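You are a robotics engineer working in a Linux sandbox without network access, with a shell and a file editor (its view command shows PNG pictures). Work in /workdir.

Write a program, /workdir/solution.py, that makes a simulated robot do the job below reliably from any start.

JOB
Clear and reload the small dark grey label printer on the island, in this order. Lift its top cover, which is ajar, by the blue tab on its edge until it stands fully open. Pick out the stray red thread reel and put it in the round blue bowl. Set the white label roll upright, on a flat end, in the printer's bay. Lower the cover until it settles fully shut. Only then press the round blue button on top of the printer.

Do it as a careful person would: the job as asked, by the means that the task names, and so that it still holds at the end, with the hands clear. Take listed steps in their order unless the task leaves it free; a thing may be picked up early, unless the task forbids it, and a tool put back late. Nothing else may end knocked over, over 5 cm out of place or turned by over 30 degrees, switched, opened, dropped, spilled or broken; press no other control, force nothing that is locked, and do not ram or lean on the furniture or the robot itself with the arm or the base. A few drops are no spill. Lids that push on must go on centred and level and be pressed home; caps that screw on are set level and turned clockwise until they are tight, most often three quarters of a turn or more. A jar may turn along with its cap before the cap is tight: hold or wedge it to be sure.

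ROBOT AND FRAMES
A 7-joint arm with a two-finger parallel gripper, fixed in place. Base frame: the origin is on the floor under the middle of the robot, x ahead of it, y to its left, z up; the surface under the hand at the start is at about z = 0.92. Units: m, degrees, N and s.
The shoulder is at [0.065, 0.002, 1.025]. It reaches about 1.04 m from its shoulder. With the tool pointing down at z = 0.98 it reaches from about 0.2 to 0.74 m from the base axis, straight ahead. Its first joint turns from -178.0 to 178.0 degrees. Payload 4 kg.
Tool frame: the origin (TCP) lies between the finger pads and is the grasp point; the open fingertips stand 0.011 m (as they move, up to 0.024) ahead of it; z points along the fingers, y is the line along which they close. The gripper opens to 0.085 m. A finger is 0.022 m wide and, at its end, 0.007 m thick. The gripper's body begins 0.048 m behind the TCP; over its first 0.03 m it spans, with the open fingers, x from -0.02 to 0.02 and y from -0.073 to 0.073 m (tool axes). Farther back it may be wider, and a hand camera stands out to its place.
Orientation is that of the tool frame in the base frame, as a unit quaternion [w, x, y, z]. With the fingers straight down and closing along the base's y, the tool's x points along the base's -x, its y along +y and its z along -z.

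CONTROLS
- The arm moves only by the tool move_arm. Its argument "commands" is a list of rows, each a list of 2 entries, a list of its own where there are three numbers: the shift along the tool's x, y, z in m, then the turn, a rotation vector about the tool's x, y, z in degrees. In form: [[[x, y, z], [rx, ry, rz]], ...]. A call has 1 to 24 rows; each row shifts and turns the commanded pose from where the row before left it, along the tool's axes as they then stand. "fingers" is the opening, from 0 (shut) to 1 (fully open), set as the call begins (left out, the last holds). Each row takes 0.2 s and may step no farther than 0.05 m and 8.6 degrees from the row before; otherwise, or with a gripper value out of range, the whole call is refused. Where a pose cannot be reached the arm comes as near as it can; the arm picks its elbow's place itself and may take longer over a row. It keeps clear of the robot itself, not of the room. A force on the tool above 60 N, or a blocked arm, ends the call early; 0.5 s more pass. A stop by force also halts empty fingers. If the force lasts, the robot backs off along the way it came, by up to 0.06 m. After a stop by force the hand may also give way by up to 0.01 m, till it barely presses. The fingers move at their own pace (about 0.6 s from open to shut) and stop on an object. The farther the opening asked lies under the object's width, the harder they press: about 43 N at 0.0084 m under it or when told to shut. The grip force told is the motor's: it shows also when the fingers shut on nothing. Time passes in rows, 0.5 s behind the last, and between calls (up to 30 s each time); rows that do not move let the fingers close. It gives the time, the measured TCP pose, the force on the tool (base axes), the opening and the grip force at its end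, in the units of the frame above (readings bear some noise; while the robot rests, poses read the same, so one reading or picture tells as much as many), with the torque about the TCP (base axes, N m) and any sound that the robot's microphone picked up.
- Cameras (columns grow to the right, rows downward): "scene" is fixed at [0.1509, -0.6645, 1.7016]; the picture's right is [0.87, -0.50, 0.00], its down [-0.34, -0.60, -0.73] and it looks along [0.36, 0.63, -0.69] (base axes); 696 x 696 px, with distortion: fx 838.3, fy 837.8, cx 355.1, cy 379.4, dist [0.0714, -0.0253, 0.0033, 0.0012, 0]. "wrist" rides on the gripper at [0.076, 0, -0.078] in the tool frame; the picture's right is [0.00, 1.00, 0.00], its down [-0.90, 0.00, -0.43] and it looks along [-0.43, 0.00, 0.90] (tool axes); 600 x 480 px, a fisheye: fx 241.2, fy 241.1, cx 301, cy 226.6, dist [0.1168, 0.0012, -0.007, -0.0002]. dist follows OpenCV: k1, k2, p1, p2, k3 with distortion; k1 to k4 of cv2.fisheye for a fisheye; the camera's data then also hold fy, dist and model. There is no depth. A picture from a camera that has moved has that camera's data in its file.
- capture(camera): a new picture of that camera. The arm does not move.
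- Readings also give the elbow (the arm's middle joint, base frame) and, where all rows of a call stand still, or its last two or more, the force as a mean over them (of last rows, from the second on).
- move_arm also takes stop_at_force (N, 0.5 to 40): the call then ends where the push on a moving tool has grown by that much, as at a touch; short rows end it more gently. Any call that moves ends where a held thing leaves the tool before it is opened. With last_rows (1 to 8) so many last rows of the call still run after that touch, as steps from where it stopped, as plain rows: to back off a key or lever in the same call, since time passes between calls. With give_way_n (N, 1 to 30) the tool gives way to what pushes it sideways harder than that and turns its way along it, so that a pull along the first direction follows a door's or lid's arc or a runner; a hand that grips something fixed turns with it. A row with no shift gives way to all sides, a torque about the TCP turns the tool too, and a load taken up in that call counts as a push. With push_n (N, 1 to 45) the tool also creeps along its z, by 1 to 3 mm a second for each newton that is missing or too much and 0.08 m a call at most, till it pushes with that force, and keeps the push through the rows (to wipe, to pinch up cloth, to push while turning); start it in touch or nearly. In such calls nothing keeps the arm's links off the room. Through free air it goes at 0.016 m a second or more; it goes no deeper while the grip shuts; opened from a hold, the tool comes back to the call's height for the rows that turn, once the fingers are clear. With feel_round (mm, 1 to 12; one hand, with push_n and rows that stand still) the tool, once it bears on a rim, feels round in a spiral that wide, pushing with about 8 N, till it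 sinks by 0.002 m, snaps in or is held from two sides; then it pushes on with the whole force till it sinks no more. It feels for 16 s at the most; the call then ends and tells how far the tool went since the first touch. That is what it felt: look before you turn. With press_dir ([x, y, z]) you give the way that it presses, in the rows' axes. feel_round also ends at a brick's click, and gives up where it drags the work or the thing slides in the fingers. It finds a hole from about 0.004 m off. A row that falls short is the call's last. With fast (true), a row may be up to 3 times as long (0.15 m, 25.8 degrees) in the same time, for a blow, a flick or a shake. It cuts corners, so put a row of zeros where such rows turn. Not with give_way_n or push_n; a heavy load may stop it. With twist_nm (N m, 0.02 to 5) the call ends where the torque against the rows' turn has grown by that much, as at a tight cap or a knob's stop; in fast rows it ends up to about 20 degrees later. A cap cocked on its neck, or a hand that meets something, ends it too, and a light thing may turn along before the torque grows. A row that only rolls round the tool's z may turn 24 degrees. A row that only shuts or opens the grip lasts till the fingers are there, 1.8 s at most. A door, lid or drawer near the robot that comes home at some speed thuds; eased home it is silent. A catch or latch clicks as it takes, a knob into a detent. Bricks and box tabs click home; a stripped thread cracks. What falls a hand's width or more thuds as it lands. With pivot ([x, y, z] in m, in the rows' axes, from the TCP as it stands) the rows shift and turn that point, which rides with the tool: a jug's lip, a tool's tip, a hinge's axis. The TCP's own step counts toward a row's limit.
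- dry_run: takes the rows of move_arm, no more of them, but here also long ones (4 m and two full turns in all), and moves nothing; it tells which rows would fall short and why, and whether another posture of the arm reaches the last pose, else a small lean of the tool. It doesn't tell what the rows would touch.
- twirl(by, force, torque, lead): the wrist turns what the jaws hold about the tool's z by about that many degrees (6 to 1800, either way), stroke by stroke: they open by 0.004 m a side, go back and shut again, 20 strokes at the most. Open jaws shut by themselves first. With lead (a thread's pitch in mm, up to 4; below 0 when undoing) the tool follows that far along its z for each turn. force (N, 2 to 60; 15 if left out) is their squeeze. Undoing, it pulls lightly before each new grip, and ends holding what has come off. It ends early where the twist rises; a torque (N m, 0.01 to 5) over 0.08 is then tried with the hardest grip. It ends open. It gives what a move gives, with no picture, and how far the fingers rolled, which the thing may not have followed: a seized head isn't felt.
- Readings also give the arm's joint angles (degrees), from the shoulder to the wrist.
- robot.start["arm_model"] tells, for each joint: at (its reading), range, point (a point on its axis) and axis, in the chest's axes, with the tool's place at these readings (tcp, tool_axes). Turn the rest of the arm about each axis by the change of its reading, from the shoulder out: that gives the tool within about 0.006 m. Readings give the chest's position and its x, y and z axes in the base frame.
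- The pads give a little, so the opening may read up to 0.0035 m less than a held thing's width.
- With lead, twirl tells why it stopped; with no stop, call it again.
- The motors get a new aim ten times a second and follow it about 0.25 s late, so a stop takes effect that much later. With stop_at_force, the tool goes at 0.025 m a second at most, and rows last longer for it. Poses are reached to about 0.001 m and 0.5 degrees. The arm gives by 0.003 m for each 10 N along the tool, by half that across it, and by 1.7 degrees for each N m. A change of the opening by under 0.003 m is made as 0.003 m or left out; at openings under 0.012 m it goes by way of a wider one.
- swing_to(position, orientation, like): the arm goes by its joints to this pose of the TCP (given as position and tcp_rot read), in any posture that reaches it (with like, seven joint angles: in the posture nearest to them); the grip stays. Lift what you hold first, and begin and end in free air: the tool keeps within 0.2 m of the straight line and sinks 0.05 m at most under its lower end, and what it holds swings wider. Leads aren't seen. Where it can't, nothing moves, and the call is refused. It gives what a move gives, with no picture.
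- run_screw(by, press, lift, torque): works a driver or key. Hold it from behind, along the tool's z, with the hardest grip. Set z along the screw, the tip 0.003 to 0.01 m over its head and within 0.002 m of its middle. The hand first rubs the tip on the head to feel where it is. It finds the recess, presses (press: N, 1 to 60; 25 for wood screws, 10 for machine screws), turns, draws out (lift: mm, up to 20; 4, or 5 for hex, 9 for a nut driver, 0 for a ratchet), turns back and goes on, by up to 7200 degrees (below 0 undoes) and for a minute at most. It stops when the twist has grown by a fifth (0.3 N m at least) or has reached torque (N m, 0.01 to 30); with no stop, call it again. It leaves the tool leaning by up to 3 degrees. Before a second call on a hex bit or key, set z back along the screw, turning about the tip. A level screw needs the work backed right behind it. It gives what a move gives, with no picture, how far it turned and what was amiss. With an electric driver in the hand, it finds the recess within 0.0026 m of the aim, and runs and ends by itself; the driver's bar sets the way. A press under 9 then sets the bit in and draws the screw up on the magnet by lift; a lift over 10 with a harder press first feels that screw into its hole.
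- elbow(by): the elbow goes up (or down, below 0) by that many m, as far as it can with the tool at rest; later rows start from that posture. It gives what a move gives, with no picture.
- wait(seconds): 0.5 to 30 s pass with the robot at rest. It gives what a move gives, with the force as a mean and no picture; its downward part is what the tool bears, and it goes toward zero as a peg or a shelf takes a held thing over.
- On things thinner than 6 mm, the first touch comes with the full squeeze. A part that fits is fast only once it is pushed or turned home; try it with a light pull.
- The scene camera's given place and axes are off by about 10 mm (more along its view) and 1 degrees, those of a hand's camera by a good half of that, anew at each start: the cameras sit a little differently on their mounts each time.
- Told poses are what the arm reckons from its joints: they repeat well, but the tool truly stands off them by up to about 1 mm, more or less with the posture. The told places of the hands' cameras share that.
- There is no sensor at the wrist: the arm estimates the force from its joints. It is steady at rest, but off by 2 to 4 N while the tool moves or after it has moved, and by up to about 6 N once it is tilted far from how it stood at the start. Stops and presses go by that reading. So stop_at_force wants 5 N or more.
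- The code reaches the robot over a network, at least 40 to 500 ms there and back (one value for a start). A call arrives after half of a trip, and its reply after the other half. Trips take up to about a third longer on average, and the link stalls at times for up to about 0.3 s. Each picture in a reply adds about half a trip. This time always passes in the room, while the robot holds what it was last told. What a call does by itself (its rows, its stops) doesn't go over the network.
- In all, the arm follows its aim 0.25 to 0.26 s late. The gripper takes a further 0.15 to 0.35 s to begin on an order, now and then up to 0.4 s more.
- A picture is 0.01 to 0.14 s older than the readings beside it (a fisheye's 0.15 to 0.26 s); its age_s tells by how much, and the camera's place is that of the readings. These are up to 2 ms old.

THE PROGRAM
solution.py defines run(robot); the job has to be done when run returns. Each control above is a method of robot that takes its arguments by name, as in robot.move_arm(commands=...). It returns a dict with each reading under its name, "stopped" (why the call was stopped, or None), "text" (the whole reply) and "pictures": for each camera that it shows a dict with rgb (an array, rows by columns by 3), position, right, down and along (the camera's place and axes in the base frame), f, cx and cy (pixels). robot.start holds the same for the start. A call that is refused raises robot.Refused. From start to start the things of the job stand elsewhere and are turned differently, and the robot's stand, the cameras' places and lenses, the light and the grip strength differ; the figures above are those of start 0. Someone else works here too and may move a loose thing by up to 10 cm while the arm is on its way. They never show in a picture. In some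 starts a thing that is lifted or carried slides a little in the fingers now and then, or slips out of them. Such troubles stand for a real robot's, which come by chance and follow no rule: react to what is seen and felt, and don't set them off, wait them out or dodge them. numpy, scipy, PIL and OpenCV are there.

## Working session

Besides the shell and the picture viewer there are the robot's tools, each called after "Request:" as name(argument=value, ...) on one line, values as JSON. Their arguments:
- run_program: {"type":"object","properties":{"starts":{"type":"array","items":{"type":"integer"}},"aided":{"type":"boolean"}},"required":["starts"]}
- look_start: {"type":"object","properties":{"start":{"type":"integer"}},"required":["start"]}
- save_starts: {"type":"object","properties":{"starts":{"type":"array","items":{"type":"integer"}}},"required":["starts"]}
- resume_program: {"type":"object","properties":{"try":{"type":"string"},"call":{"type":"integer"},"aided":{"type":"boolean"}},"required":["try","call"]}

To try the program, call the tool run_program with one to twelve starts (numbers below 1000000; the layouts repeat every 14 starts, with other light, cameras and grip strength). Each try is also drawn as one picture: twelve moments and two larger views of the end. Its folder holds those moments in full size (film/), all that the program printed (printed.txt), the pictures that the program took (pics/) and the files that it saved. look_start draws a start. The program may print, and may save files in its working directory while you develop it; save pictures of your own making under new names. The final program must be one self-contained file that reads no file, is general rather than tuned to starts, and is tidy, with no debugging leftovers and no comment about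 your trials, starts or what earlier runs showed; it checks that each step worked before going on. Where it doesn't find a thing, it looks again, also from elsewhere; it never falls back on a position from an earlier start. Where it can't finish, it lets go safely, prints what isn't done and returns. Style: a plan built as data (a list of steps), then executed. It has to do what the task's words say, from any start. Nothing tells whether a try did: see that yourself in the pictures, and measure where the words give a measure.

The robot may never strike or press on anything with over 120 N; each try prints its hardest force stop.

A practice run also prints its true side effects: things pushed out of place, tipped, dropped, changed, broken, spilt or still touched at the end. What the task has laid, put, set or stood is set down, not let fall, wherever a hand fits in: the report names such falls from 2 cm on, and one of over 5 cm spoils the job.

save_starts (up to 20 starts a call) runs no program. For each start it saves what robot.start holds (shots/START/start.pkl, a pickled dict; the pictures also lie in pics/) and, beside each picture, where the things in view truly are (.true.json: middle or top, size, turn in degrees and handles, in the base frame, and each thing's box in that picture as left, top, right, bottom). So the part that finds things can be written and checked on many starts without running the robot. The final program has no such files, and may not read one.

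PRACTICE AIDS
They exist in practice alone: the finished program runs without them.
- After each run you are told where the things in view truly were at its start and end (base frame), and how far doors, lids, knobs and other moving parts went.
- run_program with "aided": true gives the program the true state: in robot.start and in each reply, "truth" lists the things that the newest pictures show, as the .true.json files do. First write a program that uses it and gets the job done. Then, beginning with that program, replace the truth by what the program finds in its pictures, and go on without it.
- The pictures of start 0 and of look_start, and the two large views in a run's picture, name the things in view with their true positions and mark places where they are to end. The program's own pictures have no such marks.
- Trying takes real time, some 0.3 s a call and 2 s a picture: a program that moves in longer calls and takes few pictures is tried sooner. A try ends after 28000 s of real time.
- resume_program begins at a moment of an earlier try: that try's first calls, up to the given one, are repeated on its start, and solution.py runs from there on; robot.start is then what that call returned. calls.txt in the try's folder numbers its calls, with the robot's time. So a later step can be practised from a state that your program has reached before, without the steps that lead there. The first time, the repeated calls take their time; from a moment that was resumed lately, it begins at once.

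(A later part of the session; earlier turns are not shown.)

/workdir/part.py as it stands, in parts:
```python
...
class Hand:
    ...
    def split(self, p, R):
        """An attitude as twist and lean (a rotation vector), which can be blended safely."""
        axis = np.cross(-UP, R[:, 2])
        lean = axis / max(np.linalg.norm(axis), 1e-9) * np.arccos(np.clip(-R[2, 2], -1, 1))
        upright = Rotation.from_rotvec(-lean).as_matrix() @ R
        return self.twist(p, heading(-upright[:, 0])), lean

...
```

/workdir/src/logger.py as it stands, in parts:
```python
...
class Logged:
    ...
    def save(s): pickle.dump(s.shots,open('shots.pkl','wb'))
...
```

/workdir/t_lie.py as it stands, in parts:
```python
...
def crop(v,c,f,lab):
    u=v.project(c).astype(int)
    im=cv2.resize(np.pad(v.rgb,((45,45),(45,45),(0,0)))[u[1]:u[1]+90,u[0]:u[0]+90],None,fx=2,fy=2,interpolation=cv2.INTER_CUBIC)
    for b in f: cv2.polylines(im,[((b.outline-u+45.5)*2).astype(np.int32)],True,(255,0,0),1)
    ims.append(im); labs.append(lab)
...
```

```bash
cd /workdir; sed -n 420,820p solution.py
```

```text
    def errors(x):
        expected = [[(x[2] / 1000 - COUNTER - HINGE_HEIGHT) / 0.0015]]
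        if mount is not None:
            mount[:] = x[5:] / 1000
            expected += [mount[:3] / 0.006, mount[3:] / 0.01]
        shapes = posed(x).shapes()
        misfits = 0.5 * np.array([view.misfit(shapes[part], blob) for view, part, blob in sightings])
        if height:    # sizes aren't needed then, and a patch looks smaller against a bright ground
            misfits -= misfits.mean(axis=1, keepdims=True)
        return np.concatenate([misfits.ravel()] + expected)

    start = np.r_[guess.hinge * 1000, guess.yaw, guess.cover, [] if mount is None else mount * 1000]
    x = least_squares(errors, start, loss="soft_l1", f_scale=0.5, max_nfev=40).x
    error = 2 * rms(errors(x)[:SIDES.shape[1] * len(sightings)])
    return posed(x), error if -5 < x[4] < 116 else np.inf


def spot_printer(view):
    """The printer, from a round and a bar-shaped blue patch that stand like its button and tab."""
    blobs, guesses = view.cyan_blobs(), []
    for button in blobs:
        place = view.on_level(button.middle, COUNTER + HINGE_HEIGHT + BUTTON[2])
        if not 0.013 < button.length * view.pixel_size(place) < 0.025 or button.width < 0.55 * button.length:
            continue
        for tab in (blob for blob in blobs if blob.length > 2.2 * blob.width):
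            for angle in range(0, 111, 5):
                offset = turn(ACROSS, angle) @ [-TAB_OUT, 0.0, 0.0] - BUTTON
                seen = view.on_level(tab.middle, place[2] + offset[2]) - place
                if abs(np.linalg.norm(seen) - np.linalg.norm(offset)) < 0.012:
                    yaw = wrap(heading(seen) - heading(offset))
                    guess = Printer(place - turn(UP, yaw) @ BUTTON, yaw, angle)
                    guesses.append((rms(view.misfit(guess.shapes()[1], tab)), guess,
                                    [(view, 0, button), (view, 1, tab)]))
    if not guesses:
        return None
    printer, error = fit_printer(*min(guesses, key=lambda guess: guess[0])[1:])
    return printer if error < MOST_MISFIT else None


# ---------------------------------------------------------------- the loose things

BOWL_RADIUS, BOWL_HEIGHT, BOWL_FLOOR = 0.054, 0.056, 0.006
CORE_RADIUS = 0.008


def spot_bowl(view):
    """The middle of the pale blue bowl's rim, or None."""
    pale = cv2.inRange(view.hsv, (92, 32, 80), (112, 128, 255)) / 255.0
    rim, steps = COUNTER + BOWL_HEIGHT, np.arange(-0.4, 0.4, 0.004)
    ground = at_height(view.pose()[0], rim) + np.stack(np.meshgrid(steps, steps, [0.0]), axis=-1)[:, :, 0]
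    radius = 0.004 * np.hypot(*np.mgrid[-17:18, -17:18])
    inside, outside = (radius > 0.03) & (radius < 0.05), (radius > 0.058) & (radius < 0.068)
    score = cv2.filter2D(view.sample(pale, ground), -1, inside / inside.sum() - outside / outside.sum())
    if score.max() < 0.4:
        return None
    centre = ground.reshape(-1, 3)[np.argmax(score)]
    spokes, radii = circle(np.zeros(3), UP, 1.0, 72), np.arange(0.03, 0.075, 0.0005)
    for _ in range(2):
        along = view.sample(pale, centre + spokes[:, None] * radii[:, None])
        drop = cv2.filter2D(along, -1, np.r_[np.ones(8), -np.ones(8)][None] / 8)
        edge = (centre + spokes * radii[np.argmax(drop, axis=1), None])[drop.max(axis=1) > 0.6, :2]
        if len(edge) < 30:
            return None
        fit = least_squares(lambda c: np.linalg.norm(edge - c, axis=1) - BOWL_RADIUS, centre[:2],
                            loss="cauchy", f_scale=0.002)
        centre = at_height(fit.x, rim)
    return centre if np.count_nonzero(np.abs(fit.fun) < 0.005) >= 36 else None


class Thing:
    """A short cylinder, the reel or the roll, at a place and with its axis in some direction."""

    name = radius = None
    sizes = None                     # of its outline: the greatest length, the least and greatest width
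    length, tolerance = 0.04, 0.002

    def __init__(self, centre, axis=UP):
        self.centre, self.axis = np.array(centre, float), axis / np.linalg.norm(axis)
        self.shows_core = False

    @property
    def upright(self):
        return abs(self.axis[2]) > 0.85

    @property
    def half_height(self):
        return self.length / 2 * abs(self.axis[2]) + self.radius * np.hypot(*self.axis[:2])

    def body(self, margin=0.0):
        return cylinder(self.centre, self.axis, self.radius + margin, self.length + 2 * margin)

    def misfit(self, view, blob):
        return view.misfit(self.body(), blob)

    @classmethod
    def spot(cls, view, z, near=None):
        """(place, blob) for each patch that could be this thing with its middle at about height z."""
        found = []
        for blob in cls.blobs(view):
            place = view.on_level(blob.middle, z + cls.length / 2 * blob.is_core)
            size = view.pixel_size(place)
            longest, narrowest, widest = (0.026, 0.003, 0.024) if blob.is_core else cls.sizes
            if (blob.length * size < longest and narrowest < blob.width * size < widest
                    and blob.length * size > 0.011 and (near is None or apart(place, near) < 0.15)):
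                found.append((at_height(place, z), blob))
        return sorted(found, key=lambda item: (not item[1].is_core,
                                               -item[1].width if near is None else apart(item[0], near)))

    @classmethod
    def fit(cls, near, sightings):
        """The pose, standing or lying, that explains (view, blob) pairs best, and its error in metres."""
        def posed(x):
            return cls(x[:3] / 100, level(10 * x[3]) if len(x) > 3 else UP)

        def errors(x):
            thing = posed(x)
            return np.concatenate([thing.misfit(view, blob) for view, blob in sightings])

        fits = [least_squares(errors, np.r_[near * 100, start], loss="cauchy", f_scale=1.0, max_nfev=30)
                for start in ([], [0.0], [4.5], [9.0], [13.5])]
        best = min(fits, key=lambda fit: fit.cost * (1.0 if len(fit.x) == 3 else 1.15))
        thing = posed(best.x)
        thing.shows_core = any(blob.is_core for _, blob in sightings)
        return thing, np.median(np.abs(best.fun)) * sightings[0][0].pixel_size(thing.centre)

    def shifted_to(self, view):
        """This thing moved sideways to where the view shows it, or None if it doesn't show like that."""
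        for _, blob in self.spot(view, self.centre[2], self.centre)[:1]:
            def moved(x):
                return type(self)(at_height(x / 100, self.centre[2]), self.axis)

            fit = least_squares(lambda x: moved(x).misfit(view, blob), self.centre[:2] * 100,
                                loss="cauchy", f_scale=1.5)
            if np.median(np.abs(fit.fun)) * view.pixel_size(moved(fit.x).centre) < 1.5 * self.tolerance:
                return moved(fit.x)
        return None


class Reel(Thing):
    name, radius, sizes = "reel", 0.014, (0.065, 0.02, 0.045)

    @staticmethod
    def blobs(view):
        return view.red_blobs()


class Roll(Thing):
    name, radius, sizes = "roll", 0.022, (0.08, 0.034, 0.066)

    @staticmethod
    def blobs(view):
        cores = view.core_blobs()
        return cores + [blob for blob in view.white_blobs()
                        if not any(np.all(core.extent < blob.extent) for core in cores)]

    def misfit(self, view, blob):
        if blob.is_core:
            end = np.sign(self.axis @ (view.pose()[0] - self.centre)) * self.length / 2
            return view.misfit(circle(self.centre + end * self.axis, self.axis, CORE_RADIUS), blob)
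        misfit = super().misfit(view, blob)
        return misfit - 0.75 * misfit.mean()    # shade shrinks a white patch: its shape tells more than its size


def clutter(views, points, ignore=None):
    """For each point of a 2-D grid, from 0 to 1: how sure the views are that it isn't bare counter."""
    scores = []
    for view in views:
        counter = cv2.inRange(view.hsv, (8, 18, 95), (35, 115, 255)) > 0
        white = cv2.inRange(view.hsv, (0, 0, 170), (180, 30, 255)) > 0
        edges = cv2.dilate(cv2.Canny(view.rgb, 90, 170), np.ones((5, 5), np.uint8)) > 0
        busy = np.where(edges | ~(counter | white), 1.0, np.where(counter, 0.0, 0.2)).astype(np.float32)
        if ignore is not None:
            cv2.fillConvexPoly(busy, cv2.convexHull(view.project(ignore).astype(np.int32)), 0.0)
        scores.append(1.0 - view.sample(1.0 - busy, points))
    return np.min(scores, axis=0)


# ---------------------------------------------------------------- the job

CARRY, OVER_COVER, HOVER, LOOKOUT = 1.06, 1.14, 1.12, 1.2       # heights of the TCP
# Where to look from: (bearing, distance) from the shoulder, and (place, yaw) in the printer's frame.
LOOKOUTS = [(10, 0.36), (-30, 0.42), (-65, 0.36), (45, 0.36), (-45, 0.55), (-10, 0.52), (25, 0.52)]
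FRONT_VIEWS = [((-0.075, 0.0, 0.1), 0), ((-0.05, 0.03, 0.1), -50), ((-0.085, -0.03, 0.1), -110)]
SIDE_VIEWS = [((-0.005, -0.04, 0.135), -90), ((0.025, -0.07, 0.135), -70), ((-0.03, -0.02, 0.135), -110),
              ((0.005, -0.08, 0.135), -90)]
CAGE = 0.02                          # the gap in which the tab rides loosely between the fingertips
HALF_OPEN, FULLY_OPEN = 45.0, 110.0
SQUEEZE = 0.012                      # how far under a thing's width the fingers are told to close
LEAST_ROOM = 0.003                   # between the fingers and the walls of the bay
SLIDE = 1.5                          # how much farther aside the fingers go down for a grip by their edges
RETAKES = 4                          # tries at setting down properly what has fallen into its place
DESCENT = 0.075                      # the last stretch down, gone by feel
PUSHES = (13, 25, 40)                # N; a catch or key is pressed no harder than it takes
TIP_OVER = 62.0                      # degrees; raised this far, a lying roll falls onto its end

Grip = namedtuple("Grip", "cost R width gap shift turned")


class Job:
    """What the robot knows about the things, and the actions and checks that the plan is made of."""

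    def __init__(self, robot):
        self.robot, self.hand = robot, Hand(robot)
        self.mount = np.zeros(6)                           # the error in the hand camera's told seat
        self.printer = self.hinge_height = self.bowl = None
        self.printer_known = False                         # False while it has to be measured anew
        self.held = self.grip = self.taken_at = None
        self.last_seen = {}                                # where to look first for the reel and the roll
        self.missed_at = None                              # where a close look last failed to show a thing
        self.blocked = []                                  # places and closing lines of grips that didn't fit
        self.fallen = {Reel: 0, Roll: 0}                   # retakes left since it slipped
        self.draws = {Reel: 0, Roll: 0}                    # how often it was drawn from the bay's walls
        self.latched = self.clicked = self.flipped = False

    # -- getting about

    def holding(self):
        return (self.held is not None and self.hand.reply["grip_force"] > 8
                and self.hand.gap > self.grip.width - SQUEEZE + 0.003)

    def expect(self, stop):
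        """Raises Trouble if a move was cut short or what the hand carried is gone."""
        if self.held is not None:
            self.last_seen[type(self.held)] = self.hand.p
            if not self.holding():
                self.fallen[type(self.held)] = RETAKES
                raise Trouble(f"the {self.held.name} slipped out of the fingers")
        if stop:
            raise Trouble(stop)

    def clear_height(self, a, b):
        if self.printer is None:
            return OVER_COVER
        edge = self.printer.on_cover([[-TAB_OUT, y, 0.0] for y in (-0.05, 0.0, 0.05)], self.printer.cover)
        near = min(apart(point, on_way) for point in edge for on_way in np.linspace(a, b, 30)) < 0.06
        return OVER_COVER if near and self.printer.cover > 35 else CARRY

    def rise(self, z):
        hand = self.hand
        if hand.p[2] < z - 0.002:
            self.expect(hand.fly(at_height(hand.p, z), hand.R, step=0.02))

    def travel(self, p, R, gap=None):
        """Rises, crosses over what stands on the counter, and comes down to p."""
        hand = self.hand
        height = self.clear_height(hand.p, p)
        self.rise(height)
        fingers = {} if gap is None else {"fingers": gap / FULL_GAP}
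        self.expect(hand.fly(at_height(p, max(p[2], height)), R, step=0.02 if self.held else 0.035, **fingers))
        if p[2] < height:
            self.expect(hand.fly(p, R, step=0.025))

    def feel_down(self, p, force, step=0.004):
        """Goes down to p or to the first touch that is felt twice. Returns the height reached."""
        hand = self.hand
        for _ in range(4):
            before = hand.p[2]
            stop = hand.move(p, hand.within_reach(p, hand.R), step=step, stop_at_force=force)
            self.expect(None)
            if not stop or hand.p[2] < p[2] + 0.014 or before - hand.p[2] < 0.003:
                break
        return hand.p[2]

    def press(self, point, step):
        """Presses down on point with shut fingers, harder each time, until it clicks."""
        hand, top = self.hand, point + tip_length(0.0) * UP
        heard = len(hand.sounds)
        for force in PUSHES:
            hand.move(top - 0.018 * UP, step=step, stop_at_force=force)
            if any("click" in sound for sound in hand.sounds[heard:]):
                return True
        return False

    # -- looking

    def look(self):
        self.hand.take(self.robot.wait(seconds=0.5))
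        return View(self.robot.capture(camera="wrist")["pictures"]["wrist"], self.mount)

    def look_from(self, p, R):
        self.travel(p, R, None if self.held else FULL_GAP)
        return self.look()

    def views(self, hint=None):
        """Pictures from over the hint, if there is one, and then from all round, nearest first."""
        hand = self.hand
        if hint is not None:
            yield self.look_from(at_height(hint, HOVER), hand.twisted(hint))
        places = [at_height(hand.shoulder + reach * level(bearing), LOOKOUT) for bearing, reach in LOOKOUTS]
        while places:
            places.sort(key=lambda place: -apart(place, hand.p))
            p = places.pop()
            yield self.look_from(p, hand.twisted(p))

    def printer_views(self):
        """Pictures of the printer from where its tab doesn't show against blue things behind it."""
        for offset, yaw in FRONT_VIEWS if self.printer.cover < HALF_OPEN else SIDE_VIEWS:
            p = self.printer.point(offset)
            yield self.look_from(p, self.hand.facing(p, self.printer.yaw + yaw))

    def refit_printer(self, sightings, view):
        """Adds what the view shows to the sightings and to the fit, provided that it all agrees."""
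        more, before = sightings + self.printer.sightings(view, 0.02), self.mount.copy()
        if {part for _, part, _ in more} == {0, 1}:
            mount = None if self.hinge_height else self.mount
            printer, error = fit_printer(self.printer, more, mount, self.hinge_height)
            if error < MOST_MISFIT:
                self.printer, sightings[:] = printer, more
            else:
                self.mount[:] = before

    def find_printer(self):
        """Spots the printer and measures it from several sides, the first time with the camera's seat."""
        views = chain(self.printer_views() if self.printer else (), self.views())
        spotted, sightings = next(filter(None, map(spot_printer, views)), None), []
        if spotted is None:
            raise Trouble("the printer is not in sight")
        self.printer = spotted
        for view in self.printer_views():
            self.refit_printer(sightings, view)
        if len(sightings) >= 4 and self.printer.cover < HALF_OPEN:
            p, R = self.beside_tab(0.05)
            self.refit_printer(sightings, self.look_from(p - 0.02 * self.printer.axes[:, 1], R))
        if len(sightings) < 6:
            self.printer = None
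            if self.hinge_height is None:
                self.mount[:] = 0.0
            raise Trouble("the pictures of the printer don't agree")
        self.printer_known, self.hinge_height = True, self.printer.hinge[2]

    def confirm_printer(self, view):
        """Raises Trouble unless the button shows where it is expected."""
        if not any(part == 0 for _, part, _ in self.printer.sightings(view, 0.0025)):
            self.printer_known = False
            raise Trouble("the printer is not where it was")

    def cover_angle(self):
        """Measures the cover's angle from the side, where the tab shows against the counter."""
        hand, printer = self.hand, self.printer
        expected = -TAB_OUT * np.cos(np.radians(printer.cover))
        for x, yaw in ((0.7 * expected - 0.025, -90), (-0.03, -90), (-0.12, -70)):
            p = printer.point((x, -0.04, 0.135))
            view = self.look_from(p, hand.facing(p, printer.yaw + yaw))
            angle = printer.cover_seen(view)
            if angle is not None:
                self.confirm_printer(view)
                printer.cover = angle
                return angle
        self.printer_known = False
        raise Trouble("the cover's tab is not in sight")

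    def find_bowl(self):
        """Measures the bowl from right above it, and returns that view."""
        for view in self.views(self.bowl):
            bowl = spot_bowl(view)
            if bowl is not None and apart(bowl, self.hand.p) > 0.05:
                view = self.look_from(at_height(bowl, HOVER), self.hand.twisted(bowl))
                bowl = spot_bowl(view)
            if bowl is not None:
                self.bowl = bowl
                return view
        raise Trouble("the bowl is not in sight")

    def measure(self, kind, near):
        """The reel or roll near this place, from two to four pictures, and those pictures."""
        p, sightings = at_height(near, HOVER), []
        for taken, turned in enumerate((0, 90, 135, 45), start=1):
            view = self.look_from(p, self.hand.twisted(p, CAMERA_INWARD - turned))
            for near, blob in kind.spot(view, near[2], near)[:1]:
                sightings.append((view, blob))
            if taken - len(sightings) >= 2:
                break
            if len(sightings) < 2:
                continue
            thing, error = kind.fit(near, sightings)
            in_bay = self.printer.has_in_bay(thing.centre)    # there the shade hides its foot
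            raised = thing.centre[2] - thing.half_height - (self.printer.point(BAY)[2] if in_bay else COUNTER)
            if error < kind.tolerance and -0.01 < raised < 0.08:
                thing.centre[2] -= raised if raised < (0.016 if in_bay else 0.007) else 0.0
                self.last_seen[kind] = thing.centre
                return thing, [view for view, _ in sightings]
        return None, []

    def leads(self, kind):
        """Places worth a close look: where it was last seen, then what the lookouts show, surest first."""
        z, doubtful = COUNTER + kind.length / 2, []
        if kind in self.last_seen:
            yield at_height(self.last_seen[kind], z)
        for view in self.views():
            spotted = [(place, blob) for place, blob in kind.spot(view, z)
                       if 0.15 < apart(place, self.hand.shoulder) < 0.75]
            yield from (place for place, blob in spotted if blob.is_core)
            doubtful += [place for place, blob in spotted if not blob.is_core]
        yield from sorted(doubtful, key=lambda place: -sum(apart(place, other) < 0.03 for other in doubtful))

    def find(self, kind):
        """The reel or roll, measured, and the pictures it was measured in."""
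        tried = []
        for place in self.leads(kind):
            if len(tried) < 6 and all(apart(place, other) > 0.03 for other in tried):
```

```bash
cd /workdir; sed -n 820,1200p solution.py
```

```text
            if len(tried) < 6 and all(apart(place, other) > 0.03 for other in tried):
                tried.append(place)
                thing, views = self.measure(kind, place)
                if thing is not None:
                    return thing, views
        raise Trouble(f"the {kind.name} is not in sight")

    # -- the cover

    def at_cover(self, angle, finger, out, above):
        """The pose with a fingertip (-1 the lower, 1 the upper, 0 between them) at a place on the cover."""
        printer = self.printer
        pitch = np.interp(angle, [25, FULLY_OPEN], [55, 84])
        R = printer.axes @ turn(ACROSS, pitch - 90) @ turn(UP, -90) @ DOWN
        upward = printer.axes @ turn(ACROSS, pitch) @ UP
        tip = printer.on_cover([-out, 0.0, above], angle)
        return tip - finger * CAGE / 2 * upward - tip_length(CAGE) * R[:, 2], R

    def beside_tab(self, back):
        """The pose with the tab between the fingertips, drawn back from there by this much."""
        angle = self.printer.cover
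        pitch = np.interp(angle, [25, FULLY_OPEN], [55, 84])
        p, R = self.at_cover(angle, 0, 0.078, 0.001 - 0.002 * (pitch - angle) / 30)
        return p + back * self.printer.axes @ turn(ACROSS, max(angle, pitch)) @ [-1.0, 0.0, 0.0], R

    def swing_cover(self, to, finger, above):
        """Takes the tab loosely between the fingertips and leads it along its arc with one of them."""
        hand, start = self.hand, self.printer.cover
        self.travel(*self.beside_tab(0.035), gap=CAGE)
        self.confirm_printer(self.look())
        self.expect(hand.move(*self.beside_tab(0.0), step=0.004, stop_at_force=8))
        arc = [self.at_cover(angle, finger, 0.082, above) for angle in np.linspace(start, to, 22)]
        hand.follow(arc, step=0.01, stop_at_force=25)

    def open_cover(self):
        self.swing_cover(FULLY_OPEN + 2, -1, TAB_UNDER)
        self.printer.cover = FULLY_OPEN
        self.hand.move(*self.beside_tab(0.0), step=0.001)
        self.hand.move(*self.beside_tab(0.035), step=0.01)

    def cover_is_open(self):
        return self.cover_angle() > FULLY_OPEN - 5

    def shut_cover(self):
        hand, printer = self.hand, self.printer
        if self.cover_angle() > 22:
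            self.swing_cover(15, 1, TAB_TOP - 0.001)
            hand.move(hand.p - 0.04 * hand.R[:, 2] + 0.003 * UP, step=0.01)
            printer.cover = 15.0
            if self.cover_angle() > 22:
                raise Trouble("the cover didn't come down")
        tab = printer.point([-TAB_OUT + 0.003, 0.0, TAB_TOP])
        self.travel(tab + 0.07 * UP, hand.facing(tab, printer.yaw), gap=0.0)
        self.confirm_printer(self.look())
        self.latched = self.press(tab, step=0.003)

    def cover_is_shut(self):
        return self.cover_angle() < (6.0 if self.latched else 2.0)

    # -- the reel and the roll

    def plain_grips(self, thing, step=15):
        """The ways to close on a thing from above. Lying, turned 0 has the camera where its axis points."""
        hand, centre = self.hand, thing.centre
        first = hand.twist(centre, self.printer.yaw if thing.upright else heading(-thing.axis))
        for turned in range(0, 360, step if thing.upright else 90):
            twist = np.clip(wrap(first - turned), -MOST_TWIST, MOST_TWIST)
            cost, width, shift = 0.0002 * (MOST_TWIST - twist), 2 * thing.radius, np.zeros(3)
            R = hand.twisted(centre, twist)
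            cost += sum(0.5 for place, closing in self.blocked
                        if apart(centre, place) < 0.01 and closing @ R[:, 1] > 0.95)
            if not thing.upright:
                cost, shift = cost + (0.0, 0.25, 0.15, 0.25)[turned // 90], -0.008 * UP
                width = thing.length if turned % 180 else width
            yield Grip(cost, R, width, width + 0.024, shift, turned)

    def room(self, thing, grip):
        """How far the hand stays from the walls of the bay and from the cover."""
        if not self.printer.has_in_bay(thing.centre):
            return np.inf
        return self.printer.room_for(*(thing.centre + grip.shift + points @ grip.R.T
                                       for points in hand_outline(grip.gap)))

    def grips_in_bay(self, thing, grip):
        """Narrower variants of a grip, charged for coming near the walls or the cover."""
        if type(thing) is Reel and thing.upright and grip.turned == 0:
            grip = grip._replace(R=grip.R @ turn(ACROSS, -12))    # leaning, it gets to a far bowl upright
        for play in (0.02, 0.012, 0.008):
            narrow = grip._replace(gap=grip.width + play, shift=grip.shift + 0.002 * UP * (not thing.upright))
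            tightness = max(0.0, 2 * LEAST_ROOM - self.room(thing, narrow))
            yield narrow._replace(cost=grip.cost + 100 * tightness - 8 * play)

    def grip_in_bowl(self, thing, grip):
        """A narrow, shallow variant of a grip, as near to the bowl's middle as the pads allow."""
        along, across = (self.bowl - thing.centre) @ grip.R[:, :2]
        return grip._replace(cost=grip.cost + 20 * abs(across), gap=grip.width + 0.012,
                             shift=np.clip(along, -0.007, 0.007) * grip.R[:, 0] + grip.shift / 2)

    def choose_grip(self, thing, views):
        """The grip for which the fingers have the most room."""
        span = thing.radius + np.arange(0.008, 0.04, 0.003)
        patch = np.stack(np.meshgrid(np.arange(-0.015, 0.016, 0.003), np.r_[span, -span], [0.01, -0.01, -0.03]), -1)
        grips = []
        for grip in self.plain_grips(thing):
            if self.printer.has_in_bay(thing.centre):
                grips += self.grips_in_bay(thing, grip)
            elif apart(thing.centre, self.bowl) < BOWL_RADIUS:
                grips.append(self.grip_in_bowl(thing, grip))
            else:
                under_fingers = thing.centre + patch.reshape(len(patch), -1, 3) @ grip.R.T
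                grips.append(grip._replace(cost=grip.cost + clutter(views, under_fingers, thing.body(0.004)).mean()))
        best = min(grips, key=lambda grip: grip.cost)
        return best

    def edge_grip(self, thing, inward):
        """For a thing by a wall of the bay: a shallow grip, if need be leaning and by the edges of the pads."""
        grips, higher = [], (0.007 if thing.upright else 0.002) * UP
        for plain, aside, lean, forward in product(self.plain_grips(thing, step=5), (0.0, 0.004, 0.008),
                                                   (0, 12, 24), (0, 6, 12)):
            out = np.sign(plain.R[:, 0] @ inward) * plain.R[:, 0]
            R = turn(self.printer.axes[:, 1], -forward) @ turn(np.cross(UP, out), lean) @ plain.R
            grip = plain._replace(R=R, gap=plain.width + 0.007, shift=plain.shift + aside * out + higher)
            going_down, gripping, leaving = (self.room(thing, grip._replace(shift=grip.shift + offset))
                                             for offset in (SLIDE * aside * out, 0.0, inward))
            room = min(going_down, gripping + 0.003, leaving + 0.003)    # moving level, it may brush a wall
            grips.append((room - 0.01 * grip.cost - 0.00005 * (lean + forward), grip))
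        best = max(grips, key=lambda scored: scored[0])[1]
        return best

    def take(self, thing, grip):
        """Checks from close by that the thing is still there, and closes the fingers on it.

        For a grip beside the thing's middle they go down farther beside it and then slide in."""
        hand = self.hand
        R = hand.within_reach(thing.centre + 0.02 * UP, grip.R)
        p = thing.centre + grip.shift - tip_length(grip.width) * R[:, 2]
        beside = p + SLIDE * at_height(grip.shift, 0.0)
        self.travel(beside + 0.05 * UP, R, gap=grip.gap)
        seen = thing.shifted_to(self.look())
        measured_twice = self.missed_at is not None and apart(self.missed_at, thing.centre) < 0.004
        moved = seen is None or apart(seen.centre, thing.centre) > (0.006 if thing.upright else 0.009)
        if moved and not measured_twice:
            self.missed_at = thing.centre
            raise Trouble(f"the {thing.name} doesn't show where it was")
        if self.feel_down(beside, 8, step=0.005) > p[2] + 0.008:
            self.blocked.append((thing.centre, R[:, 1]))
            raise Trouble(f"the fingers met something on the way down to the {thing.name}")
        if apart(beside, p) > 0.001:
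            hand.move(p, step=0.002, stop_at_force=8)
        hand.set_gap(grip.width - SQUEEZE)
        self.held, self.grip, self.taken_at = thing, grip, (hand.p, hand.R)
        if not self.holding():
            raise Trouble(f"the fingers didn't get hold of the {thing.name}")

    def drag(self, thing, by):
        """Moves a thing with the shut fingertips resting on its top; where it rolls, they go twice as far."""
        hand = self.hand
        rolling = np.zeros(3) if thing.upright else by - (by @ thing.axis) * thing.axis
        on_top = thing.half_height * UP - rolling / 2
        R = max((grip._replace(gap=0.0, shift=on_top) for grip in self.plain_grips(thing) if grip.turned % 180),
                key=lambda grip: self.room(thing, grip) - 0.01 * grip.cost).R
        p = thing.centre + on_top + tip_length(0.0) * UP
        self.travel(p + 0.04 * UP, R, gap=0.0)
        self.feel_down(p - 0.012 * UP, 6, step=0.002)
        start = hand.p - 0.001 * UP
        hand.follow([(start, hand.R), (start + by + rolling, hand.R)], step=0.002, stop_at_force=15)
        hand.move(hand.p + 0.04 * UP, step=0.005)

    def draw_from_wall(self, thing):
        """Moves a thing toward the middle of the bay. That can nudge the printer, so it is measured anew."""
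        hand, axes = self.hand, self.printer.axes
        offset = (self.printer.point(BAY) - thing.centre) @ axes
        inward = axes @ (offset * [0.5 if thing.upright else 1.0, 1.0, 0.0])
        grip = self.edge_grip(thing, inward)
        self.printer_known, self.last_seen[type(thing)] = False, thing.centre + inward
        if self.room(thing, grip) < (-0.004 if thing.upright else LEAST_ROOM):
            return self.drag(thing, inward)
        self.take(thing, grip)
        goal, attitude = hand.p + inward, hand.R
        self.expect(hand.follow([(hand.p + 0.004 * UP, attitude), (goal + 0.004 * UP, attitude)], step=0.004))
        self.feel_down(goal - 0.005 * UP, 6, step=0.002)
        self.let_go()

    def pick(self, thing, grip):
        """Lifts a thing. If drawing it from the walls doesn't make room for the fingers, they do with less."""
        if self.room(thing, grip) < LEAST_ROOM - 0.002 * self.draws[type(thing)]:
            self.draw_from_wall(thing)
            self.draws[type(thing)] += 1
            raise Trouble(f"the {thing.name} had to be drawn away from the bay's wall first")
        self.take(thing, grip)
        self.rise(CARRY)

    def lane(self, goal):
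        """Corners of a way to goal over the bare counter before the printer, not over other things."""
        printer = self.printer
        start, end, bowl = ((point - printer.hinge) @ printer.axes for point in (self.hand.p, goal, self.bowl))
        x = -0.17
        if type(self.held) is Roll and abs(bowl[0] - x) < 0.09 and (bowl[1] - start[1]) * (end[1] - bowl[1]) > 0:
            x = bowl[0] - 0.09
        if abs(start[1] - end[1]) < 0.1:
            return []
        return [at_height(printer.point((x, point[1], 0.0)), CARRY) for point in (start, end) if point[0] > x]

    def carry(self, floor, R):
        """Brings the held thing over floor, standing as it stood, with the hand turned like R."""
        hand, (taken_p, taken_R) = self.hand, self.taken_at
        spin = turn(UP, heading(R[:, 1]) - heading(taken_R[:, 1]))
        p = floor + (self.held.half_height + DESCENT) * UP + spin @ (taken_p - self.held.centre) * [0, 0, 1]
        R = hand.within_reach(p - DESCENT * UP, spin @ taken_R)
        p -= tip_length(self.grip.width) * R[:, 2] * [1, 1, 0]
        for corner in self.lane(p):
            self.travel(corner, turn(UP, hand.bearing(corner) - hand.bearing(p)) @ R)
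        self.travel(p, R)

    def set_down(self):
        """Lowers the held thing until it bears on what lies under it, and lets go."""
        due = self.hand.p - DESCENT * UP
        reached = self.feel_down(due - 0.01 * UP, 6)
        if reached > due[2] + 0.02:
            raise Trouble(f"the {self.held.name} met something on the way down")
        self.fallen[type(self.held)] = 0
        self.let_go()

    def needs_retake(self, kind):
        """Whether a thing that is in its place only fell there, and is worth another try at setting it down."""
        self.fallen[kind] -= 1
        return self.fallen[kind] >= 0

    def let_go(self):
        hand, self.held = self.hand, None
        hand.set_gap(self.grip.width + 0.01)
        hand.fly(hand.p + 0.045 * UP, hand.R, step=0.01)

    def free_place(self):
        """Bare counter before the printer, with room to its right for the hand lying low."""
        hand, printer = self.hand, self.printer
        p = at_height(printer.point((-0.27, -0.12, 0.0)), LOOKOUT)
        view = self.look_from(p, hand.twisted(p))
        room = np.stack(np.meshgrid(np.arange(-0.06, 0.061, 0.005), np.arange(-0.15, 0.051, 0.005), [0.0]), axis=-1)
        places = [at_height(printer.point((-0.3, y, 0.0)), COUNTER) for y in (-0.1, -0.05, 0.0, 0.05, -0.15, -0.2)]
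        return min(places, key=lambda place: round(clutter([view], place + room[:, :, 0] @ printer.axes.T).mean(), 2))

    def core_end(self, roll):
        """The lying roll's axis, pointing to the end that shows the core."""
        hand, centre = self.hand, roll.centre
        axis = max(roll.axis, -roll.axis, key=lambda axis: hand.twist(centre, heading(-axis)))
        p = centre + 0.035 * axis + 0.11 * UP
        view = self.look_from(p, hand.facing(p, heading(-axis)))
        return axis if any(blob.is_core for _, blob in Roll.spot(view, centre[2], centre)) else -axis

    def turn_over(self, roll, views):
        """Takes the roll to a free place and tips it there until it settles a quarter turn on.

        A lying roll that could only be gripped the wrong way round is just laid there."""
        hand, place = self.hand, self.free_place()
        if not roll.upright:
            roll.axis = self.core_end(roll)
        grip = self.choose_grip(roll, views)
        self.pick(roll, grip)
        self.carry(place, hand.twisted(place, 90))
        if roll.upright or grip.turned == 0:
            R = turn(level(hand.bearing(place)), TIP_OVER) @ hand.R
            middle = place + (np.hypot(roll.radius, roll.length / 2) + DESCENT) * UP
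            self.expect(hand.fly(middle - (tip_length(grip.width) + grip.shift[2]) * R[:, 2], R))
        self.set_down()
        hand.fly(at_height(hand.p, HOVER), hand.R)

    def reel_to_bowl(self):
        self.last_seen.setdefault(Reel, self.printer.point(BAY))
        if self.reel_in_bowl() and not self.needs_retake(Reel):
            return
        reel, views = self.find(Reel)
        self.pick(reel, self.choose_grip(reel, views))
        for _ in range(4):
            self.carry(at_height(self.bowl, COUNTER + BOWL_FLOOR), self.hand.twisted(self.bowl))
            seen = spot_bowl(self.look())
            if seen is None:
                self.find_bowl()
            elif apart(seen, self.bowl) > 0.005:
                self.bowl = seen
            else:
                return self.set_down()
        raise Trouble("the bowl is not where it was")

    def reel_in_bowl(self):
        view = self.find_bowl()
        places = Reel.spot(view, COUNTER + BOWL_FLOOR + Reel.length / 2, self.bowl)
        return any(apart(place, self.bowl) < BOWL_RADIUS - Reel.radius for place, _ in places)

    def roll_to_bay(self):
        roll, views = self.find(Roll)
        for _ in range(4):
            if roll.upright and (roll.shows_core or self.flipped):
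                break
            self.turn_over(roll, views)
            self.flipped = self.flipped or roll.upright
            roll, views = self.find(Roll)
        if not roll.upright:
            raise Trouble("the roll is still lying")
        if not self.printer.has_in_bay(roll.centre) or self.needs_retake(Roll):
            floor = self.printer.point(BAY)
            self.pick(roll, self.choose_grip(roll, views))
            self.carry(floor, self.hand.facing(floor, self.printer.yaw))
            self.confirm_printer(self.look())
            self.set_down()

    def roll_in_bay(self):
        roll, _ = self.measure(Roll, self.printer.point(BAY) + Roll.length / 2 * UP)
        return (roll is not None and roll.upright and self.printer.has_in_bay(roll.centre)
                and roll.centre[2] < self.printer.point(BAY)[2] + roll.half_height + 0.008)

    # -- the button

    def press_button(self):
        hand, button = self.hand, self.printer.point(BUTTON)
        self.travel(button + 0.045 * UP, hand.facing(button, self.printer.yaw), gap=0.0)
        self.confirm_printer(self.look())
        self.clicked = self.press(button, step=0.002)

    def button_was_pressed(self):
        p = self.printer.point((-0.08, 0.0, 0.1))
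        lit = self.printer.lamp_lit(self.look_from(p, self.hand.facing(p, self.printer.yaw)))
        return lit or self.clicked

    # -- when a step goes wrong

    def withdraw(self):
        """Leaves the hand empty and clear: what it still holds goes back to where it came from."""
        hand = self.hand
        try:
            if self.holding():
                p, R = self.taken_at
                if apart(hand.p, p) > 0.02:
                    self.travel(p + DESCENT * UP, R)
                self.feel_down(at_height(hand.p, p[2] - 0.01), 6)
        except Trouble as trouble:
            print(f"While putting a thing back: {trouble}.")
        if self.held is not None:
            self.let_go()
        elif hand.p[2] < LOOKOUT - 0.03:
            hand.move(hand.p - 0.03 * hand.R[:, 2], step=0.01)
        hand.fly(at_height(hand.p, max(hand.p[2], OVER_COVER)), hand.R, step=0.02)

    def carry_out(self, step):
        """Does a step and checks it, afresh after any trouble. Returns whether it is done."""
        for _ in range(step.tries):
            try:
                if not self.printer_known:
                    self.find_printer()
                step.act(self)
                if step.check(self):
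                    return True
                print(f"Trying to {step.what}: the check doesn't show it done.")
            except Trouble as trouble:
                print(f"Trying to {step.what}: {trouble}.")
            self.withdraw()
        return False


Step = namedtuple("Step", "what act check tries")

PLAN = [
    Step("lift the cover fully open", Job.open_cover, Job.cover_is_open, tries=4),
    Step("put the reel in the bowl", Job.reel_to_bowl, Job.reel_in_bowl, tries=16),
    Step("stand the roll in the bay", Job.roll_to_bay, Job.roll_in_bay, tries=20),
    Step("lower the cover until it is shut", Job.shut_cover, Job.cover_is_shut, tries=4),
    Step("press the button", Job.press_button, Job.button_was_pressed, tries=3),
]


def run(robot):
    job = Job(robot)
    job.hand.swing(at_height(job.hand.shoulder + 0.36 * level(10), LOOKOUT))
    for done, step in enumerate(PLAN):
        if not job.carry_out(step):
            print("Not done: " + "; ".join(left.what for left in PLAN[done:]) + ".")
            break
    job.withdraw()
```

```bash
cd /workdir; for s in 200 201 202 203 204 205 206 207 208 209; do echo "== $s"; cat runs/024_start$s/printed.txt; ls runs/024_start$s/pics/*wrist.png | wc -l; done; tail -70 runs/024_start200/calls.txt | cut -c1-170
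```

```text
== 200
29
== 201
Trying to put the reel in the bowl: the reel doesn't show where it was.
Trying to put the reel in the bowl: the reel had to be drawn away from the bay's wall first.
43
== 202
Trying to stand the roll in the bay: the roll slipped out of the fingers.
Trying to stand the roll in the bay: the roll slipped out of the fingers.
39
== 203
30
== 204
29
== 205
Trying to stand the roll in the bay: the roll doesn't show where it was.
33
== 206
Trying to stand the roll in the bay: the roll doesn't show where it was.
35
== 207
Trying to put the reel in the bowl: the reel doesn't show where it was.
Trying to put the reel in the bowl: the reel had to be drawn away from the bay's wall first.
42
== 208
30
== 209
Trying to put the reel in the bowl: the reel doesn't show where it was.
Trying to put the reel in the bowl: the reel had to be drawn away from the bay's wall first.
43
59 100.3 s wait
60 100.4 s capture
61 101.8 s move_arm
62 102.9 s wait
63 102.9 s capture
64 105.2 s move_arm
65 106.3 s wait
66 106.3 s capture
67 109.7 s move_arm
68 110.7 s wait
69 110.8 s capture
70 114.9 s move_arm
71 115.9 s move_arm
72 116.9 s wait
73 117.0 s capture
74 119.9 s move_arm
75 121.4 s move_arm
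76 123.0 s move_arm
77 123.8 s move_arm
78 129.1 s move_arm
79 132.3 s move_arm
80 133.0 s move_arm
81 134.1 s wait
82 134.2 s capture
83 139.2 s move_arm
84 140.8 s move_arm
85 142.3 s move_arm
86 143.5 s move_arm
87 144.9 s move_arm
88 146.0 s wait
89 146.1 s capture
90 149.4 s move_arm
91 150.5 s wait
92 150.5 s capture
93 151.8 s move_arm
94 152.9 s move_arm
95 153.9 s move_arm
96 154.9 s wait
97 155.0 s capture
98 156.1 s move_arm
99 157.6 s move_arm
100 158.5 s move_arm
101 159.6 s wait
102 159.7 s capture
103 162.1 s move_arm
104 168.8 s move_arm
105 170.3 s move_arm
106 172.1 s move_arm
107 173.1 s wait
108 173.2 s capture
109 176.3 s move_arm
110 177.0 s move_arm
111 178.1 s wait
112 178.1 s capture
113 182.9 s move_arm
114 184.1 s move_arm
115 187.1 s move_arm
116 188.1 s wait
117 188.2 s capture
118 191.2 s move_arm
119 192.2 s move_arm
120 193.2 s wait
121 193.3 s capture
122 197.3 s move_arm
123 198.4 s move_arm
124 199.9 s move_arm
125 200.9 s wait
126 201.0 s capture
127 202.2 s move_arm
128 203.2 s move_arm
```

```bash
cd /workdir; cat > my/sheet.py <<'EOF'
import glob, sys
from PIL import Image, ImageDraw
prefix, out = sys.argv[1], sys.argv[2]
idx = [int(a) for a in sys.argv[3].split(',')]
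runs = sorted(glob.glob(prefix + '*'))
W, H = 380, 304
cols = 5 if len(idx) == 1 else len(idx) * 2
cells = []
for r in runs:
    pics = sorted(glob.glob(r + '/pics/*_wrist.png'))
    for i in idx:
        im = Image.open(pics[i]).convert('RGB').crop((110, 40, 490, 344))
        ImageDraw.Draw(im).text((4, 4), r.split('_')[-1] + ' ' + pics[i].split('/')[-1], fill=(255, 0, 0))
        cells.append(im)
rows = (len(cells) + cols - 1) // cols
sheet = Image.new('RGB', (cols * W, rows * H))
for k, im in enumerate(cells):
    sheet.paste(im, (k % cols * W, k // cols * H))
sheet.save(out)
EOF
python my/sheet.py runs/024_start my/sheet_roll.png -9; python my/sheet.py runs/024_start my/sheet_side.png -7; python my/sheet.py runs/024_start my/sheet_end.png -1
```

```text
(no output)
```

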